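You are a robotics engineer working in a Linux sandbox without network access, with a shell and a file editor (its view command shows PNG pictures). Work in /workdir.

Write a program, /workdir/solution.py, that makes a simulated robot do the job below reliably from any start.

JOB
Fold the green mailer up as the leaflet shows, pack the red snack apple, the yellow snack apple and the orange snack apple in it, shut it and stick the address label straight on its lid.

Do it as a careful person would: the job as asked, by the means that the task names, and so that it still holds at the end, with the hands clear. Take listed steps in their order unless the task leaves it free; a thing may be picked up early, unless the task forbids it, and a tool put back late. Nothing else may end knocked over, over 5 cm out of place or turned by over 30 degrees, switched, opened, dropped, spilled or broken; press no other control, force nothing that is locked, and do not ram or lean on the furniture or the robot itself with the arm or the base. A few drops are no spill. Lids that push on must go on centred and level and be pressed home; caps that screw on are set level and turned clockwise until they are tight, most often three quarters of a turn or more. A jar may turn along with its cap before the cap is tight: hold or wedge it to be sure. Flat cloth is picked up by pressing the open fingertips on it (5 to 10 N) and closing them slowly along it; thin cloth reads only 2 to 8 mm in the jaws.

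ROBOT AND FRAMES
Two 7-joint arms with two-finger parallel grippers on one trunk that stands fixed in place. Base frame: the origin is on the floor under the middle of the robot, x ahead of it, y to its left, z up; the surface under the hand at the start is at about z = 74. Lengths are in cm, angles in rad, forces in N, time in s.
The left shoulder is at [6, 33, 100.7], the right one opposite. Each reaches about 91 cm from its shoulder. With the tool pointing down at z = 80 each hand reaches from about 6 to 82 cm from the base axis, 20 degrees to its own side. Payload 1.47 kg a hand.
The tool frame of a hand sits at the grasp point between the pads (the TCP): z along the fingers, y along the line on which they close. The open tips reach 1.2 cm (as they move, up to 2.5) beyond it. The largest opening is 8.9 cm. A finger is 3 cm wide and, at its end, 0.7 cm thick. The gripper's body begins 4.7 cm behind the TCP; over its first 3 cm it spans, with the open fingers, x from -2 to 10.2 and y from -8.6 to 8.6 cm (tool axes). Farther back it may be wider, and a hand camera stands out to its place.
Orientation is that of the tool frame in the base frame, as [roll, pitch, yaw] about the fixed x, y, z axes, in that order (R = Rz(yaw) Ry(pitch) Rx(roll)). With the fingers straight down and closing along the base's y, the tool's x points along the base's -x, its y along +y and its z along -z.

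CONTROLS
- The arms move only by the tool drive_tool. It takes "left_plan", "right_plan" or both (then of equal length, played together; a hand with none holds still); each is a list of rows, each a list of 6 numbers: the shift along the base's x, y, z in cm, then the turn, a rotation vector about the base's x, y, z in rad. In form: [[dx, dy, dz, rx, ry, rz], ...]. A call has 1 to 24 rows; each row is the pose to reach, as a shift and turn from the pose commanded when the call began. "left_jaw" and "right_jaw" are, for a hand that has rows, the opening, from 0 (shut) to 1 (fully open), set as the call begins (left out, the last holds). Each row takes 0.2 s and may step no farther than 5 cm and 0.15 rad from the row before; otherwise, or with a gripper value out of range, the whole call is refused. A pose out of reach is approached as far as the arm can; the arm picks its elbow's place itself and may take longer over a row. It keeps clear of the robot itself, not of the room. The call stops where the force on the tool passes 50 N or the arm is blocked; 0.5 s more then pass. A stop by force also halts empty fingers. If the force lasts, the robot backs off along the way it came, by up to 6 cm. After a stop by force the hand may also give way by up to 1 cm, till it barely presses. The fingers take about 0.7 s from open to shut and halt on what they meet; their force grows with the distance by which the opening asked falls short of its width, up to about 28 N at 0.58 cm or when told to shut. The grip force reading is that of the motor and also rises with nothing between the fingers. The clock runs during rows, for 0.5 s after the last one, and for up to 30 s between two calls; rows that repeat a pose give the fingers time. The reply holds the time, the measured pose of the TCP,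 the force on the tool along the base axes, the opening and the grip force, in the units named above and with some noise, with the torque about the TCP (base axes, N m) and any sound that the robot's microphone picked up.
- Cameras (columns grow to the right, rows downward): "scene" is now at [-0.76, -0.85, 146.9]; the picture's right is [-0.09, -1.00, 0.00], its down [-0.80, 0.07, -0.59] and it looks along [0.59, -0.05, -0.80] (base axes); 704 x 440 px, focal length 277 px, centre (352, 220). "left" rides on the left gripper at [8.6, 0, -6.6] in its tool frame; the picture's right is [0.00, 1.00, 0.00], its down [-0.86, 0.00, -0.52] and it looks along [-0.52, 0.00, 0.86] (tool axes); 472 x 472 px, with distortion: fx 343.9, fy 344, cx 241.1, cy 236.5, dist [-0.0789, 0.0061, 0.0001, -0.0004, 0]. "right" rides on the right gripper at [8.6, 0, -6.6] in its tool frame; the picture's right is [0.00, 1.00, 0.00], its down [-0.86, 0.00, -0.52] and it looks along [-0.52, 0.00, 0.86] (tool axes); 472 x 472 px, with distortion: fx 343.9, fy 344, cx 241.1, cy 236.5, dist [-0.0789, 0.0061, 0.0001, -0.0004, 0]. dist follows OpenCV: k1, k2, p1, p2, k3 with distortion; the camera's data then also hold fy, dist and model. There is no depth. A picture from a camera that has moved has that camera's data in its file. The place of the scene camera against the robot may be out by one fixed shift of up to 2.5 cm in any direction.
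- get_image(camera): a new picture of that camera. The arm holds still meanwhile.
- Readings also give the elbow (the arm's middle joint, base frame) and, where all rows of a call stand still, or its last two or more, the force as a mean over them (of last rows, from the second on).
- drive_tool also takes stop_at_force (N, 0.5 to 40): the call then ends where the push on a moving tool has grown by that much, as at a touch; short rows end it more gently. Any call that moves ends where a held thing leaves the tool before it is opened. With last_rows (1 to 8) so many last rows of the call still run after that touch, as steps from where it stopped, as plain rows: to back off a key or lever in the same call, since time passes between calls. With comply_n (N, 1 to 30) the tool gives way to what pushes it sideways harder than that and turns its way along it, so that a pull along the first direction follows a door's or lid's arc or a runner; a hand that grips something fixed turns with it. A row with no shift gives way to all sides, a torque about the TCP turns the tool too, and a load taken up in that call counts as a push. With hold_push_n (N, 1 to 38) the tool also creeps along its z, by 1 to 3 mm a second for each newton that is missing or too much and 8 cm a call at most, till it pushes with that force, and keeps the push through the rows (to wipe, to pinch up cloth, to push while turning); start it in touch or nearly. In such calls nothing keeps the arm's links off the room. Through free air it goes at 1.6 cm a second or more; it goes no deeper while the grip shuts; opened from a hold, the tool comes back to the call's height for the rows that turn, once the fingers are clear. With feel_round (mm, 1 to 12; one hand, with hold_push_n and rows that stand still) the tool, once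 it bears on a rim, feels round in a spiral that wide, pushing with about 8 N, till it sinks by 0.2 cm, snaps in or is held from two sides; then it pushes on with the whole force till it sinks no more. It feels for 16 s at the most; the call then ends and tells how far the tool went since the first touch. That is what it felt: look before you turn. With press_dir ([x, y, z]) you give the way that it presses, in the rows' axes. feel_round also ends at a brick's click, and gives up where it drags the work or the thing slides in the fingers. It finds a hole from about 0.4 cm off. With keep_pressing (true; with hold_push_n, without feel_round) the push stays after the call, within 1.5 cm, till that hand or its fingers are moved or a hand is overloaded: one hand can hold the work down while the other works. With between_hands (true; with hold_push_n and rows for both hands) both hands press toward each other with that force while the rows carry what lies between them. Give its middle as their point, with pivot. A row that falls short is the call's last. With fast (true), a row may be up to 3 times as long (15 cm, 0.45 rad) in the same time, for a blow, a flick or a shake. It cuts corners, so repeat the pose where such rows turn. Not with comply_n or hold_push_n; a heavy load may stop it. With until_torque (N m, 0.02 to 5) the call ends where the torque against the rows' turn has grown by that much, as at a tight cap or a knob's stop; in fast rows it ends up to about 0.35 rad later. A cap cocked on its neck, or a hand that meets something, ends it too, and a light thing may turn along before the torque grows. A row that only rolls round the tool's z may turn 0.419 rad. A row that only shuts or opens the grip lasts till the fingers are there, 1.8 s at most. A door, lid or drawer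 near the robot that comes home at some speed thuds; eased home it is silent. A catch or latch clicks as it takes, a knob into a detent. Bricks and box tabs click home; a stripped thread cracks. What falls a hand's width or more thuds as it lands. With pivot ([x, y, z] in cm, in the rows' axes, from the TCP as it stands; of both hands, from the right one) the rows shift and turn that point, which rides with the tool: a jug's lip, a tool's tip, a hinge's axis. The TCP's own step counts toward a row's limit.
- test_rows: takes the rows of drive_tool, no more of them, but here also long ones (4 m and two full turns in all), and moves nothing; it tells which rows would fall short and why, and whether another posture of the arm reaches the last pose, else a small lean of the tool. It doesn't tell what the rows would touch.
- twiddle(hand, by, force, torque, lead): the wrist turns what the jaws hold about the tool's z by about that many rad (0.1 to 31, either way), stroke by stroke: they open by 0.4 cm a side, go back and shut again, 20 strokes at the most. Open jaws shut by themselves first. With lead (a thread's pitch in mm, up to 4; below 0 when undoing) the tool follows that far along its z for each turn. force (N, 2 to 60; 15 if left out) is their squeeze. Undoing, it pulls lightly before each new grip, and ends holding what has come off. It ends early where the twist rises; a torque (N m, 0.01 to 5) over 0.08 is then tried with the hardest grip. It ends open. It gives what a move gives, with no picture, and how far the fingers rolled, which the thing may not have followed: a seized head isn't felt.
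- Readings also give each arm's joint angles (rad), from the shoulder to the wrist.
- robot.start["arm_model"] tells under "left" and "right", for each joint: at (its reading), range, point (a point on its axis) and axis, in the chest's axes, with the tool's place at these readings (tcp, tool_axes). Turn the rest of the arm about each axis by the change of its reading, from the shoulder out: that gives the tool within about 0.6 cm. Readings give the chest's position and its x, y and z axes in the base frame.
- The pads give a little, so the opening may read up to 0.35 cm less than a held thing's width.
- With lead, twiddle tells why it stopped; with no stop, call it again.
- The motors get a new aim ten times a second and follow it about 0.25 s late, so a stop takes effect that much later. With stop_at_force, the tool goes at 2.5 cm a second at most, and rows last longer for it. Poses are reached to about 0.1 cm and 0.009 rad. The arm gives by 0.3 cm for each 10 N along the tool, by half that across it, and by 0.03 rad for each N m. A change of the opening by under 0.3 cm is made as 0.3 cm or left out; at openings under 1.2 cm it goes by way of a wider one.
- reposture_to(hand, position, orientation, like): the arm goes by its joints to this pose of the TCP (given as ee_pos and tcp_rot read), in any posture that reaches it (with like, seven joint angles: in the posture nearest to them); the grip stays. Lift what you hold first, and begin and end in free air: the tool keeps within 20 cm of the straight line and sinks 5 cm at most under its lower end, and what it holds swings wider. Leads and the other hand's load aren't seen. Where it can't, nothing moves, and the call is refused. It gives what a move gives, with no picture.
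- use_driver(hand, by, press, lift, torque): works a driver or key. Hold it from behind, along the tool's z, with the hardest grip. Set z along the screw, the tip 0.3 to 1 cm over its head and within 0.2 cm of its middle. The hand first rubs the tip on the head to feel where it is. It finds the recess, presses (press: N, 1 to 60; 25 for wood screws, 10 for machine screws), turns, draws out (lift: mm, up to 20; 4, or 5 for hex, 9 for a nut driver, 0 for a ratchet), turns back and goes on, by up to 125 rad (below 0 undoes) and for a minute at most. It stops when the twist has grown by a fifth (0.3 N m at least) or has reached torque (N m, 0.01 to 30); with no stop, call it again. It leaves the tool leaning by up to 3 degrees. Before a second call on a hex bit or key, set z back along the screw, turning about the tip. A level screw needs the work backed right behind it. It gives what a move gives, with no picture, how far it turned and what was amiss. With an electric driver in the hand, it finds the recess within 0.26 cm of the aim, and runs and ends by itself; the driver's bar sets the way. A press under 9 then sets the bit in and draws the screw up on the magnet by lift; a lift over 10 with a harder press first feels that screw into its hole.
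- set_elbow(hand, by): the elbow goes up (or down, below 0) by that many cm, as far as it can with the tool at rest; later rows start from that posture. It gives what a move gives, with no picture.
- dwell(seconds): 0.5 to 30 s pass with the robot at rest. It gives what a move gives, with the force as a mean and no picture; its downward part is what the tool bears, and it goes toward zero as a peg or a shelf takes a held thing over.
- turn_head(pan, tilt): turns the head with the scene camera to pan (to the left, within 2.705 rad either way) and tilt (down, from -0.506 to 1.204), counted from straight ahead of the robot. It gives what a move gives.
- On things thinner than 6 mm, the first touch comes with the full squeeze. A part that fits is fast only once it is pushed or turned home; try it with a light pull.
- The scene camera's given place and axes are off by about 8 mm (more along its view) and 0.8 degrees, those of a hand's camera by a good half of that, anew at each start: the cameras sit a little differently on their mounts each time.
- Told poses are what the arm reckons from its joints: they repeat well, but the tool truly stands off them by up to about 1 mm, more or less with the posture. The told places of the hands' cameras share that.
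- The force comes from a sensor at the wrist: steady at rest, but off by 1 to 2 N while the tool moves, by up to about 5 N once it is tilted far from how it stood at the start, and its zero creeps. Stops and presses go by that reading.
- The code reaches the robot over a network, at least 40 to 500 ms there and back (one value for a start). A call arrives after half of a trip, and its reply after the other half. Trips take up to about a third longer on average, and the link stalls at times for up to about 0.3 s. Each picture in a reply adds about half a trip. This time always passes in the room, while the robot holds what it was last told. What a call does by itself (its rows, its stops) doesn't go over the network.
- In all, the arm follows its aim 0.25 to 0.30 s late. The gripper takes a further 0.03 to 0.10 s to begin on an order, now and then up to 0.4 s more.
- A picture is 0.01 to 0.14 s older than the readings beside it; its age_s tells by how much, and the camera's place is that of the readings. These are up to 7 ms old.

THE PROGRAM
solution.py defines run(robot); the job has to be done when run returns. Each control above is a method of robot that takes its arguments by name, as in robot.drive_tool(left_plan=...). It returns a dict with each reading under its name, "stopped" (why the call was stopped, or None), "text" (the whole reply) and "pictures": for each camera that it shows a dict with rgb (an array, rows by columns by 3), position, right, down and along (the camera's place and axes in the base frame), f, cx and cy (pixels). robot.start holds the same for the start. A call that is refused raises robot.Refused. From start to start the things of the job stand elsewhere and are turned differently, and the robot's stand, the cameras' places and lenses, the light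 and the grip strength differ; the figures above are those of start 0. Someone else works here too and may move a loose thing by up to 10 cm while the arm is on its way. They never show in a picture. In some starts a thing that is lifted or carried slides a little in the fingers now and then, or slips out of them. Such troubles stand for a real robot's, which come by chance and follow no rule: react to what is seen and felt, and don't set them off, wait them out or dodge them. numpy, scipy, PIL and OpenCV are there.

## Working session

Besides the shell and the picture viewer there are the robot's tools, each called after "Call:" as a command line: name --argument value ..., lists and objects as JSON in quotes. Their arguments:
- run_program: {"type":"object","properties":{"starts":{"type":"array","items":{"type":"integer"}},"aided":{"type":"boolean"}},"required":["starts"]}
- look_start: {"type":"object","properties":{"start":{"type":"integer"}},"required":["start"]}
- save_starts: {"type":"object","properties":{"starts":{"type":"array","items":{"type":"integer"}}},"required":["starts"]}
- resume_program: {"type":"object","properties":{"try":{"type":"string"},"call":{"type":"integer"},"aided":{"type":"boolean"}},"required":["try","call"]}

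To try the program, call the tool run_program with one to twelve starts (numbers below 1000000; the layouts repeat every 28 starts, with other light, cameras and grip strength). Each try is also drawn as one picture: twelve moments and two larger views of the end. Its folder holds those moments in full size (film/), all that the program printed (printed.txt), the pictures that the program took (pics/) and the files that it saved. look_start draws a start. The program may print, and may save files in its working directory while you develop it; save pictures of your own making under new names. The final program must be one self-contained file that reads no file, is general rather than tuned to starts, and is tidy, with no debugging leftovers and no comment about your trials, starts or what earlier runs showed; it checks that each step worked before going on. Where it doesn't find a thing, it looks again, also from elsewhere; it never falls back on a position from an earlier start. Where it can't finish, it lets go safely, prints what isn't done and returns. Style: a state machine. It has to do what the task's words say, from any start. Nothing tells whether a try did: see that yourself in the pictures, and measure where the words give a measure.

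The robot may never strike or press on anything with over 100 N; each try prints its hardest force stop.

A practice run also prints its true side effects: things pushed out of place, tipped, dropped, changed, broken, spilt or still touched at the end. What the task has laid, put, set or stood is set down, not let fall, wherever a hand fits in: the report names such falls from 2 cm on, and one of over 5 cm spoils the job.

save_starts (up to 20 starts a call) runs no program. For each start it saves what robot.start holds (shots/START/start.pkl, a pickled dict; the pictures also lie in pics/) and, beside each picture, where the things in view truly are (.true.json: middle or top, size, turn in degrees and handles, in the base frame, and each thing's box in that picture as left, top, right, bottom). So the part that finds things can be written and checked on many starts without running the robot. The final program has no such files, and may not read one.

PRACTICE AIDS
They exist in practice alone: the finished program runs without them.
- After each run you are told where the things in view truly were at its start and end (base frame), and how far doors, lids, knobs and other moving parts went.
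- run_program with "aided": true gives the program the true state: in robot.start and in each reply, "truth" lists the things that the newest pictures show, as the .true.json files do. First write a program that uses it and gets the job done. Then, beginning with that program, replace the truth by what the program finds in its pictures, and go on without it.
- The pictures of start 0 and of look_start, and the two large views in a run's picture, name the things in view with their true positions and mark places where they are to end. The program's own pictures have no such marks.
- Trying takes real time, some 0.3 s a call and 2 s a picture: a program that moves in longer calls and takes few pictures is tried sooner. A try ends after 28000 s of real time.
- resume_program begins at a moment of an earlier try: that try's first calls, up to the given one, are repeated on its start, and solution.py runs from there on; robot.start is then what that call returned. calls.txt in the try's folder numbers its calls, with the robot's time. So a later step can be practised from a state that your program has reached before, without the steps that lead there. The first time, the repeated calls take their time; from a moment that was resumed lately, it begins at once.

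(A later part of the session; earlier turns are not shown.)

```bash
cd /workdir && ls -la . dev runs | head -100
```

```text
.:
total 52
drwxr-xr-x  8 agent agent  4096 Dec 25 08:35 .
drwxr-xr-x 22 root  root   4096 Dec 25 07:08 ..
drwxr-xr-x  2 agent agent  4096 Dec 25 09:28 __pycache__
drwxr-xr-x  2 agent agent  4096 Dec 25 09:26 dev
drwxr-xr-x  2 agent agent  4096 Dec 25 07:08 pics
drwxr-xr-x 28 agent agent  4096 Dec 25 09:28 runs
drwxr-xr-x 30 agent agent  4096 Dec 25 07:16 shots
-rw-r--r--  1 agent agent 11959 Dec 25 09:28 solution.py
drwxr-xr-x  3 agent agent  4096 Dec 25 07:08 start0

dev:
total 1536
drwxr-xr-x 2 agent agent    4096 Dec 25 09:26 .
drwxr-xr-x 8 agent agent    4096 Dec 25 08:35 ..
-rw-r--r-- 1 agent agent   71710 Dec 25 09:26 a.png
-rwxr-xr-x 1 agent agent     118 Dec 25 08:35 b.sh
-rw-r--r-- 1 agent agent    3907 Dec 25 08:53 col.py
-rw-r--r-- 1 agent agent     898 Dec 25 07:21 e1.py
-rw-r--r-- 1 agent agent    1768 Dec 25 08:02 e10.py
-rw-r--r-- 1 agent agent    1570 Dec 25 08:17 e11.py
-rw-r--r-- 1 agent agent    2145 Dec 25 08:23 e12.py
-rw-r--r-- 1 agent agent    1359 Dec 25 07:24 e2.py
-rw-r--r-- 1 agent agent    1343 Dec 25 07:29 e3.py
-rw-r--r-- 1 agent agent    1630 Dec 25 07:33 e4.py
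-rw-r--r-- 1 agent agent    2132 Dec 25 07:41 e5.py
-rw-r--r-- 1 agent agent    1631 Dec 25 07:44 e6.py
-rw-r--r-- 1 agent agent    2017 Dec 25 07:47 e7.py
-rw-r--r-- 1 agent agent    1205 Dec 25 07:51 e8.py
-rw-r--r-- 1 agent agent     528 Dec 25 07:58 e9.py
-rw-r--r-- 1 agent agent    1010 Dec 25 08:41 feas.py
-rw-r--r-- 1 agent agent     986 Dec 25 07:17 geo.py
-rwxr-xr-x 1 agent agent     236 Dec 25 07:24 last.sh
-rw-r--r-- 1 agent agent    7280 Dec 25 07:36 lib.py
-rw-r--r-- 1 agent agent    7116 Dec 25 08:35 lib2.py
-rw-r--r-- 1 agent agent 1361407 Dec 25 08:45 m.png
-rw-r--r-- 1 agent agent    1540 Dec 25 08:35 model.py
-rw-r--r-- 1 agent agent     542 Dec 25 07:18 mont.py
-rw-r--r-- 1 agent agent    3463 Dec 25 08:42 ops.py
-rw-r--r-- 1 agent agent    2720 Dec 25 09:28 ops2.py
-rw-r--r-- 1 agent agent     583 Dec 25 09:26 r.py
-rw-r--r-- 1 agent agent     883 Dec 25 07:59 r1.py
-rw-r--r-- 1 agent agent     792 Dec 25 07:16 summ.py
-rw-r--r-- 1 agent agent    1271 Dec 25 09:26 t1.py
-rw-r--r-- 1 agent agent    1441 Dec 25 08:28 top.py
-rw-r--r-- 1 agent agent     828 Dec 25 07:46 vis.py

runs:
total 112
drwxr-xr-x 28 agent agent 4096 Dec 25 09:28 .
drwxr-xr-x  8 agent agent 4096 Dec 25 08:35 ..
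drwxr-xr-x  4 agent agent 4096 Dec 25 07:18 003_start0
drwxr-xr-x  4 agent agent 4096 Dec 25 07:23 004_start7
drwxr-xr-x  4 agent agent 4096 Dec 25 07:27 005_start7
drwxr-xr-x  4 agent agent 4096 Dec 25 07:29 006_start7
drwxr-xr-x  4 agent agent 4096 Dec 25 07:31 007_start7
drwxr-xr-x  4 agent agent 4096 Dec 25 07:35 008_start7
drwxr-xr-x  4 agent agent 4096 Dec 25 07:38 009_start7
drwxr-xr-x  4 agent agent 4096 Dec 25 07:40 010_start7
drwxr-xr-x  4 agent agent 4096 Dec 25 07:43 011_start7
drwxr-xr-x  4 agent agent 4096 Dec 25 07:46 012_start7
drwxr-xr-x  4 agent agent 4096 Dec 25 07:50 013_start7
drwxr-xr-x  4 agent agent 4096 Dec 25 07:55 014_start7
drwxr-xr-x  4 agent agent 4096 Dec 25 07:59 015_start7
drwxr-xr-x  4 agent agent 4096 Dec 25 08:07 016_start7
drwxr-xr-x  4 agent agent 4096 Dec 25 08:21 017_start7
drwxr-xr-x  4 agent agent 4096 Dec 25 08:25 018_start19
drwxr-xr-x  4 agent agent 4096 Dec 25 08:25 018_start27
drwxr-xr-x  4 agent agent 4096 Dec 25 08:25 018_start7
drwxr-xr-x  4 agent agent 4096 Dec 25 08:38 019_start7
drwxr-xr-x  4 agent agent 4096 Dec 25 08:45 020_start7
drwxr-xr-x  4 agent agent 4096 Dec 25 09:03 021_start7
drwxr-xr-x  4 agent agent 4096 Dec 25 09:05 022_start7
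drwxr-xr-x  4 agent agent 4096 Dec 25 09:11 023_start7
drwxr-xr-x  4 agent agent 4096 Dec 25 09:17 024_start7
drwxr-xr-x  4 agent agent 4096 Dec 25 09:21 025_start7
drwxr-xr-x  4 agent agent 4096 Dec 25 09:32 026_start7
```

```bash
cd /workdir && cat dev/lib2.py dev/ops.py dev/ops2.py dev/r.py dev/b.sh
```

```text
import math
import numpy as np
from scipy.spatial.transform import Rotation as Rot
np.set_printoptions(precision=2, suppress=True, linewidth=160)
A = lambda *v: np.array(v, float)
X, Y, UP = np.eye(3)
OPEN = 8.89
HANDS = ('left', 'right')
sin = lambda d: math.sin(math.radians(d))
cos = lambda d: math.cos(math.radians(d))
class Trouble(Exception): pass
def unit(v): v=np.asarray(v,float); return v/np.linalg.norm(v)
def rot(axis, deg): return Rot.from_rotvec(unit(axis)*math.radians(deg)).as_matrix()
def aim(z, x):
    z=unit(z); x=np.asarray(x,float); x=unit(x-z*(x@z)); return np.column_stack([x,np.cross(z,x),z])
def tip_len(gap):
    s=(gap/2-0.9)/5.5
    return 5.5*math.sqrt(1-s*s)-2.99
def turn_between(R0,R1): return Rot.from_matrix(R1@R0.T).as_rotvec()
class Frame:
    def __init__(s,x,y,yaw,z=74.0):
        s.o=A(x,y,z); s.yaw=yaw; s.R=rot(UP,yaw)
    def p(s,v): return s.o+s.R@np.asarray(v,float)
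    def d(s,v): return s.R@np.asarray(v,float)
    def inv(s,p): return s.R.T@(p-s.o)
    def pose(s,point,z,x,gap=0.0,pad=None):
        R=aim(z,x); p=np.asarray(point,float)-R[:,2]*tip_len(gap)
        if pad is not None: p=p-R[:,1]*np.sign(R[:,1]@pad)*gap/2
        return s.p(p),s.R@R
class Kin:
    def __init__(s,model,chest):
        s.at=A(*model['at']); s.lim=np.array(model['range']); s.pt=np.array(model['point'])+chest
        s.ax=np.array([unit(a) for a in model['axis']]); s.p0=A(*model['tcp'])+chest; s.R0=np.array(model['tool_axes']).T
    def fk(s,q):
        R=np.eye(3); t=np.zeros(3); pts=[]; axs=[]
        Rs=Rot.from_rotvec(s.ax*(q-s.at)[:,None]).as_matrix()
        for i in range(7):
            pts.append(R@s.pt[i]+t); axs.append(R@s.ax[i])
            t=t+R@(s.pt[i]-Rs[i]@s.pt[i]); R=R@Rs[i]
        return R@s.p0+t,R@s.R0,np.array(pts),np.array(axs)
    def ik(s,p,R,q,pull=0.0,n=4,free=False):
        lo,hi=s.lim[:,0]+0.03,s.lim[:,1]-0.03
        if free: lo[6],hi[6]=-9,9
        for it in range(n+1):
            p1,R1,pts,axs=s.fk(q)
            e=np.r_[(p-p1)/30,turn_between(R1,R)]
            if it==n: break
            J=np.r_[np.cross(axs,p1-pts).T/30,axs.T]
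            Jp=J.T@np.linalg.inv(J@J.T+1e-3*np.eye(6))
            g=np.zeros(7); g[2]=-q[2]
            dq=Jp@e+(pull if it<n-3 else 0)*(g-Jp@(J@g))
            q=np.clip(q+dq/max(1,np.abs(dq).max()/0.4),lo,hi)
        return q,np.linalg.norm(e)
    def follow(s,q,poses):
        out=[]; worst=0
        for p,R in poses:
            q,e=s.ik(p,R,q,n=3,free=True); out.append(q); worst=max(worst,e)
        return np.array(out),worst
def lerp(a,b,step,turn):
    (p0,R0),(p1,R1)=a,b; rv=turn_between(R0,R1)
    n=max(1,math.ceil(max(np.linalg.norm(p1-p0)/step,np.linalg.norm(rv)/turn)-1e-6))
    return [(p0+(p1-p0)*k/n,Rot.from_rotvec(rv*k/n).as_matrix()@R0) for k in range(1,n+1)]
class Bot:
    def __init__(s, robot):
        s.r=robot; s.last=robot.start; s.cmd={}; s.truth={}
        for h in HANDS: s.sync(h)
        s.note(robot.start); s.K={h:Kin(m,A(0,0,100.7)) for h,m in robot.start.get('arm_model',MODEL).items() if h in HANDS}
    def note(s,rep):
        for t in rep.get('truth',[]) or []: s.truth[t['name']]=t
    def meas(s,h): return A(*s.last[h+'_ee_pos']), Rot.from_euler('xyz',s.last[h+'_tcp_rot']).as_matrix()
    def force(s,h): return A(*s.last[h+'_wrist_force'])
    def gap(s,h): return s.last[h+'_finger_gap']
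    def q(s,h): return A(*s.last[h+'_joint angles'])
    def tip(s,h): p,R=s.meas(h); return p+R[:,2]*tip_len(s.gap(h))
    def sync(s,h): s.cmd[h]=s.meas(h)
    def rows(s,plans,gaps=None,**opt):
        n=max(len(v) for v in plans.values())
        plans={h:list(v)+[v[-1]]*(n-len(v)) for h,v in plans.items()}
        for i in range(0,n,24):
            kw=dict(opt)
            for h,v in plans.items():
                p0,R0=s.cmd[h]
                kw[h+'_plan']=[[float(c) for c in np.r_[p-p0,turn_between(R0,R)]] for p,R in v[i:i+24]]
                if gaps and gaps.get(h) is not None and i==0: kw[h+'_jaw']=float(min(1,max(0,gaps[h]/OPEN)))
            s.last=s.r.drive_tool(**kw); s.note(s.last)
            for h,v in plans.items():
                s.cmd[h]=v[i:i+24][-1]
                if s.last['stopped'] or 'hold_push_n' in opt or 'comply_n' in opt: s.sync(h)
                elif np.linalg.norm(s.meas(h)[0]-s.cmd[h][0])>2 or np.linalg.norm(turn_between(s.meas(h)[1],s.cmd[h][1]))>0.1:
                    raise Trouble(f'{h} fell short q={s.q(h)} '+s.last['text'][:500])
            snd=[l for l in s.last['text'].split('\n') if 'sound' in l.lower() or 'click' in l]
            if snd: print('  SOUND',snd)
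            if s.last['stopped']:
                if 'stop_at_force' not in opt: print('  STOP',s.last['stopped'][:90])
                break
        return s.last['stopped']
    def path(s,h,way,step=3.0,turn=0.14):
        out=[s.cmd[h]]
        for p,R in way: out+=lerp(out[-1],(p,out[-1][1] if R is None else R),step,turn)
        return out[1:]
    def go(s,h,way,gap=None,step=3.0,turn=0.14,**opt):
        return s.rows({h:s.path(h,way,step,turn)},{h:gap},**opt)
    def shift(s,h,d,**k): return s.go(h,[(s.cmd[h][0]+np.asarray(d,float),None)],**k)
    def jaw(s,h,gap,n=1): return s.rows({h:[s.cmd[h]]*n},{h:gap})
    def route(s,h,pose,via=()):
        p0,R0=s.cmd[h]; p1,R1=pose
        pts=np.array([p0,*via,p1]); run=np.r_[0,np.cumsum(np.linalg.norm(np.diff(pts,axis=0),axis=1))]
        axis=np.cross(R0[:,2],R1[:,2]); swing=axis/max(np.linalg.norm(axis),1e-9)*math.acos(np.clip(R0[:,2]@R1[:,2],-1,1))
        Rs=R0.T@Rot.from_rotvec(swing).as_matrix().T@R1; twist=math.atan2(Rs[1,0],Rs[0,0]); best=None
        for tw in (twist,twist-math.copysign(2*math.pi,twist)):
            n=max(1,math.ceil(max(run[-1]/4.6,math.hypot(np.linalg.norm(swing),tw)/0.145)))
            out=[(A(*[np.interp(t*run[-1],run,pts[:,i]) for i in range(3)]),Rot.from_rotvec(swing*t).as_matrix()@R0@rot(UP,math.degrees(tw*t))) for t in np.arange(1,n+1)/n]
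            qs,err=s.K[h].follow(s.q(h),out); cost=max(np.abs(qs[:,6]).max(),2.9)+10*err
            if best is None or cost<best[0]-0.05: best=(cost,out)
            if cost<3.0: break
        return best[1]
    def travel(s,h,pose,via=(),gap=None): return s.rows({h:s.route(h,pose,via)},{h:gap})
    def pic(s,c):
        rep=s.r.get_image(camera=c); s.note(rep); s.seen=rep.get('truth',[]); return rep['pictures'][c]
    def say(s,tag,F,*hands):
        print(f"{tag} t={s.last['time']}",*[f"{h[0]}: tip={F.inv(s.tip(h))} F={np.round(F.R.T@s.force(h),1)} g={s.gap(h)}" for h in hands])
    def angles(s,tag='',cams=('scene',)):
        d={}
        for c in cams:
            s.pic(c)
            for t in s.seen:
                if 'now' in t: d[t['name'][13:].replace('right','R').replace('left','L').replace(' wall','')]=t['now']
                if t['name']=='green mailer': d['M']=(*t['centre'],t['yaw'],t['tilt'])
        print('ANG',tag,' '.join(f'{k}={v}' for k,v in d.items() if k=='M' or abs(v)>0.9))
        return d
    def frame(s,cams=('scene',),tag=''):
        s.angles(tag,cams); m=s.truth['green mailer']
        return Frame(m['centre'][0],m['centre'][1],m['yaw'])
def cage(b,F,G):
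    def P(F,s,x,z,y=13.3): return F.pose((s*x,y,z),-UP,s*X)
    side={'left':-1,'right':1}
    b.rows({h:b.route(h,P(F,s,15,10,14)) for h,s in side.items()},{h:0 for h in HANDS})
    b.rows({h:b.path(h,[P(F,s,15,1,14),P(F,s,15,0.1,14)]) for h,s in side.items()})
    b.rows({h:b.path(h,[P(F,s,13.3,0.0)],0.6) for h,s in side.items()}); b.say('in',F,*HANDS)
    b.rows({h:b.path(h,[P(F,s,11.3,0.0,13.1)],0.15) for h,s in side.items()},stop_at_force=4); b.say('seat',F,*HANDS); b.angles('seat',('left',))
    rel={h:(F.inv(b.cmd[h][0]),F.R.T@b.cmd[h][1]) for h in HANDS}
    n=int(max(np.linalg.norm(G.o-F.o)/1.2,abs(G.yaw-F.yaw)/3))+1
    Fs=[Frame(*(F.o+(G.o-F.o)*t)[:2],F.yaw+(G.yaw-F.yaw)*t) for t in np.arange(1,n+1)/n]
    b.rows({h:[(f.p(rel[h][0]),f.R@rel[h][1]) for f in Fs] for h in HANDS}); b.say('moved',G,*HANDS); b.angles('moved',('left','right'))
    b.rows({h:b.path(h,[P(G,s,13.6,0.2,13.6),P(G,s,14,8,13.6)]) for h,s in side.items()})
def corner(F,point,z,x):
    R=aim(z,x); return F.pose(np.asarray(point,float)+1.3*np.sign(R[2,0])*R[:,0]*min(1,abs(R[2,0])*10),z,x)
def hold(b,h,F,point,z,x,depth=0.75):
    b.go(h,[corner(F,A(*point,1.0),z,x)])
    b.go(h,[corner(F,A(*point,0.3-depth),z,x)],step=0.4)
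def back_wall(b,F,edge):
    L=lambda y,z:F.pose((-7,y,z),-UP,-Y)
    def T(th,gap,x=6.0,r=21.5):
        roll=min(th,100); tilt=np.interp(th,(6,30,80,120),(25,0,0,-30)); lean=np.interp(th,(25,85),(0,25))
        d=A(0,cos(roll),sin(roll)); n=A(0,-sin(roll),cos(roll))
        z=(-X*cos(lean)-d*sin(lean))*cos(tilt)-n*sin(tilt)
        return F.pose(A(x,5.9,0.15)+r*A(0,cos(th),sin(th))-0.15*n,z,d,gap,-n)
    b.rows({'left':b.route('left',L(-13.3,4)),'right':b.route('right',T(6,OPEN,x=13),[F.p((22,22,14))])},{'left':0,'right':OPEN})
    lever=edge+12.0
    b.go('left',[L(-13.3,0.6)]); b.go('left',[L(-13.3,0.3-lever*sin(15.5))],step=0.3)
    b.angles('seesaw',('right',))
    b.go('right',[T(6,OPEN)])
    b.go('left',[L(-13.3,1.5)],step=0.5)
    z=(0.15,0.6,-0.79)
    b.travel('left',corner(F,(-8,-3,3),z,-Y),[L(-13.3,4)[0]])
    hold(b,'left',F,(-8,-3),z,-Y,0.85); b.say('held',F,*HANDS); b.angles('held',('right',)); print(b.q('left'))
    b.go('right',[T(t,OPEN) for t in range(10,41,5)])
    b.go('right',[T(t,5) for t in range(45,134,4)],gap=5); b.say('133',F,*HANDS); print(b.q('right'))
    b.angles('133',('right','scene'))
    b.go('right',[T(t,5) for t in range(128,62,-5)]+[T(63,5,x=12,r=27)])
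def front_wall(b,F):
    g=4.5; z=A(0,sin(35),-cos(35))
    def Q(th,s=1.5):
        d=A(0,-cos(th),sin(th)); n=A(0,-sin(th),-cos(th))
        e=A(5,-5.9,0.15)+6.9*d+0.15*n
        return F.pose(e-s*(A(0,-cos(55),sin(55)) if th<55 else d),z,X,g,-Y)
    P=lambda y,zz:F.pose((5,y,zz),z,X,g,-Y)
    zl=(0,-0.2,-1)
    b.go('left',[corner(F,(-8,-3,2),(0.15,0.6,-0.79),-Y)])
    b.rows({'left':b.route('left',corner(F,(-7,1,2),zl,-Y)),'right':b.route('right',P(-15,8),[F.p((24,5,22))])},{'right':g})
    hold(b,'left',F,(-7,1),zl,-Y)
    b.go('right',[P(-15,-1.2),Q(0)],step=2); b.say('under',F,*HANDS)
    b.go('right',[Q(t) for t in range(5,126,5)]); b.say('125',F,*HANDS)
    b.angles('125',('right',))
    b.go('right',[Q(t) for t in range(115,54,-10)]+[Q(55,-6)])
def run(robot):
    b=Bot(robot)
    F=Frame(48.4,3.6,-105)
    cage(b,F,Frame(39.5,2,-90))
    F=b.frame(('left',),'caged')
    back_wall(b,F,32.5-F.o[0])
    F=b.frame(('scene',),'back')
    front_wall(b,F)
    F=b.frame(('scene','right'),'front')
SIDE={'left':-1,'right':1}
OTHER={'left':'right','right':'left'}
def corner(F,point,z,x):
    R=aim(z,x); return F.pose(np.asarray(point,float)+1.45*np.sign(R[2,0])*R[:,0]*min(1,abs(R[2,0])*10),z,x)
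def ramp(F,c,x=3.2,tilt=18):
    z=A(-0.25,sin(tilt),-cos(tilt)); return F.pose(A(x,*c)-1.5*aim(z,Y)[:,0],z,Y)
def arc(th,r=5.4): return -5.9-r*cos(th)-0.15*sin(th),0.15+r*sin(th)-0.15*cos(th)
def moved(F,pose,d): return pose[0]+F.d(d),pose[1]
def pinch(F,k,t=80,x=None,v=4.4):
    x=x or (5 if k>0 else 6.5)
    d=A(0,-cos(t),sin(t)); p,R=F.pose(A(k*x,-5.9,0.15)+v*d,-d,k*X); return p,R
def ear(F,k,s,t,psi,out=0.0,back=0.0):
    d=A(0,s*cos(t),sin(t)); n=A(0,-s*sin(t),cos(t)); tilt=65 if s>0 else 50
    e=k*X*cos(psi)+n*sin(psi); m=k*X*sin(psi)-n*cos(psi)
    z=A(-k*sin(tilt),0,-cos(tilt)); R=aim(z,UP+0.5*n*(s<0)); r=np.interp(psi,(0,90),(2.8,3.6))
    h=1.5*abs(R[:,0]@m)+0.7*abs(R[:,1]@m)
    return F.pose(A(k*10,s*5.9,0.15)+4.2*d+r*e+(0.15+h+out)*m-back*unit(z),z,R[:,0])
def under(F,k,x,z,y=-3.5,tilt=50): return F.pose((k*x,y,z),(-k*sin(tilt),0,-cos(tilt)),Y)
RAISE=[(23.6,1.0),(21.5,2.5),(18.5,4.5),(15,6),(12,6.3),(10.0,6.0)]
def tipped(F,pose,deg):
    o=F.p((0,5.9,0)); R=rot(F.d(X),-deg); return o+R@(pose[0]-o),R@pose[1]
def wrap(F,k,x,z,g,phi=3,y=-1.0): return F.pose((k*x,y,z),(-k*sin(phi),0,-cos(phi)),-Y,g,-k*X)
def alpha(F,k,lift=0.0,out=0.0,lean=12):
    R=rot(X,lean)@rot(Y,-k*5)@aim(-UP,k*X); return F.pose((k*10.2,2.65-out,6.45+lift),R[:,2],R[:,0],OPEN,Y)
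def shove(F,k,y,x=8.0): 
    z=A(-k*0.85,-0.25,-0.5); return F.pose(A(k*x,y,5.3)+1.5*aim(z,Y)[:,0],z,Y)
def hold(b,h,F,point,z,x,force=13):
    b.go(h,[corner(F,A(*point,0.8),z,x)])
    b.go(h,[corner(F,A(*point,0.1),z,x)],step=0.25)
    for _ in range(3):
        miss=force-b.force(h)[2]; print('   press',b.force(h))
        if abs(miss)<4: break
        b.shift(h,-UP*np.clip(miss/35,-0.3,0.3))
def push_ears(b,h,F):
    k=SIDE[h]
    for s,ts,end in ((-1,(80,80,80),125),(1,(53,70,62),105)):
        E=lambda p,*a:ear(F,k,s,np.interp(p,(0,45,100),ts),p,*a)
        b.travel(h,moved(F,E(0,0.8,4.5),(0,0,4)),gap=0)
        b.go(h,[E(0,0.8,4.5),E(0,0.8)]+[E(p) for p in np.linspace(0,end,13)]); b.say('ear',F,*HANDS); b.angles('',(h,))
        b.go(h,[E(90),E(70,0,8)])
def raise_side(b,h,F):
    k=SIDE[h]; o=OTHER[h]; P=pinch(F,-k)
    b.travel(h,under(F,k,27.5,8))
    b.go(o,[tipped(F,P,d) for d in (6,12,17)]); b.angles('tipped',(h,))
    b.go(h,[under(F,k,27.5,1.0),under(F,k,*RAISE[0])])
    b.go(o,[tipped(F,P,d) for d in (12,6,0)]); b.angles('on',(h,))
    b.go(h,[under(F,k,*c) for c in RAISE[1:]],step=1.0); b.say('up',F,*HANDS); b.angles('up',(h,'scene'))
    b.go(h,[under(F,k,*c) for c in ((13,6),(18,5),(25,7),(27,14))])
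def run(robot):
    b=Bot(robot); F=Frame(43,-3,-90)
    b.rows({'left':b.route('left',(A(38,22,95),aim((0,-.5,-1),-Y))),'right':b.path('right',[pinch(F,1)],1.0)})
    push_ears(b,'left',F)
    raise_side(b,'left',F)
    b.travel('left',moved(F,pinch(F,-1,x=6.5),(0,-2,12)),[F.p((-20,-8,22))],gap=4)
    b.go('left',[pinch(F,-1,x=6.5)]); b.jaw('left',0); b.jaw('right',4)
    b.go('right',[moved(F,pinch(F,1),(0,-1.5,8)),moved(F,pinch(F,1),(10,-1.5,12))])
    b.angles('handed',('scene',))
    push_ears(b,'right',F)
    raise_side(b,'right',F)
    b.angles('end',('scene','right'))
#!/bin/bash
cd /workdir; cat dev/model.py dev/lib2.py "$@" > solution.py; python3 -m py_compile solution.py; date +%T
```

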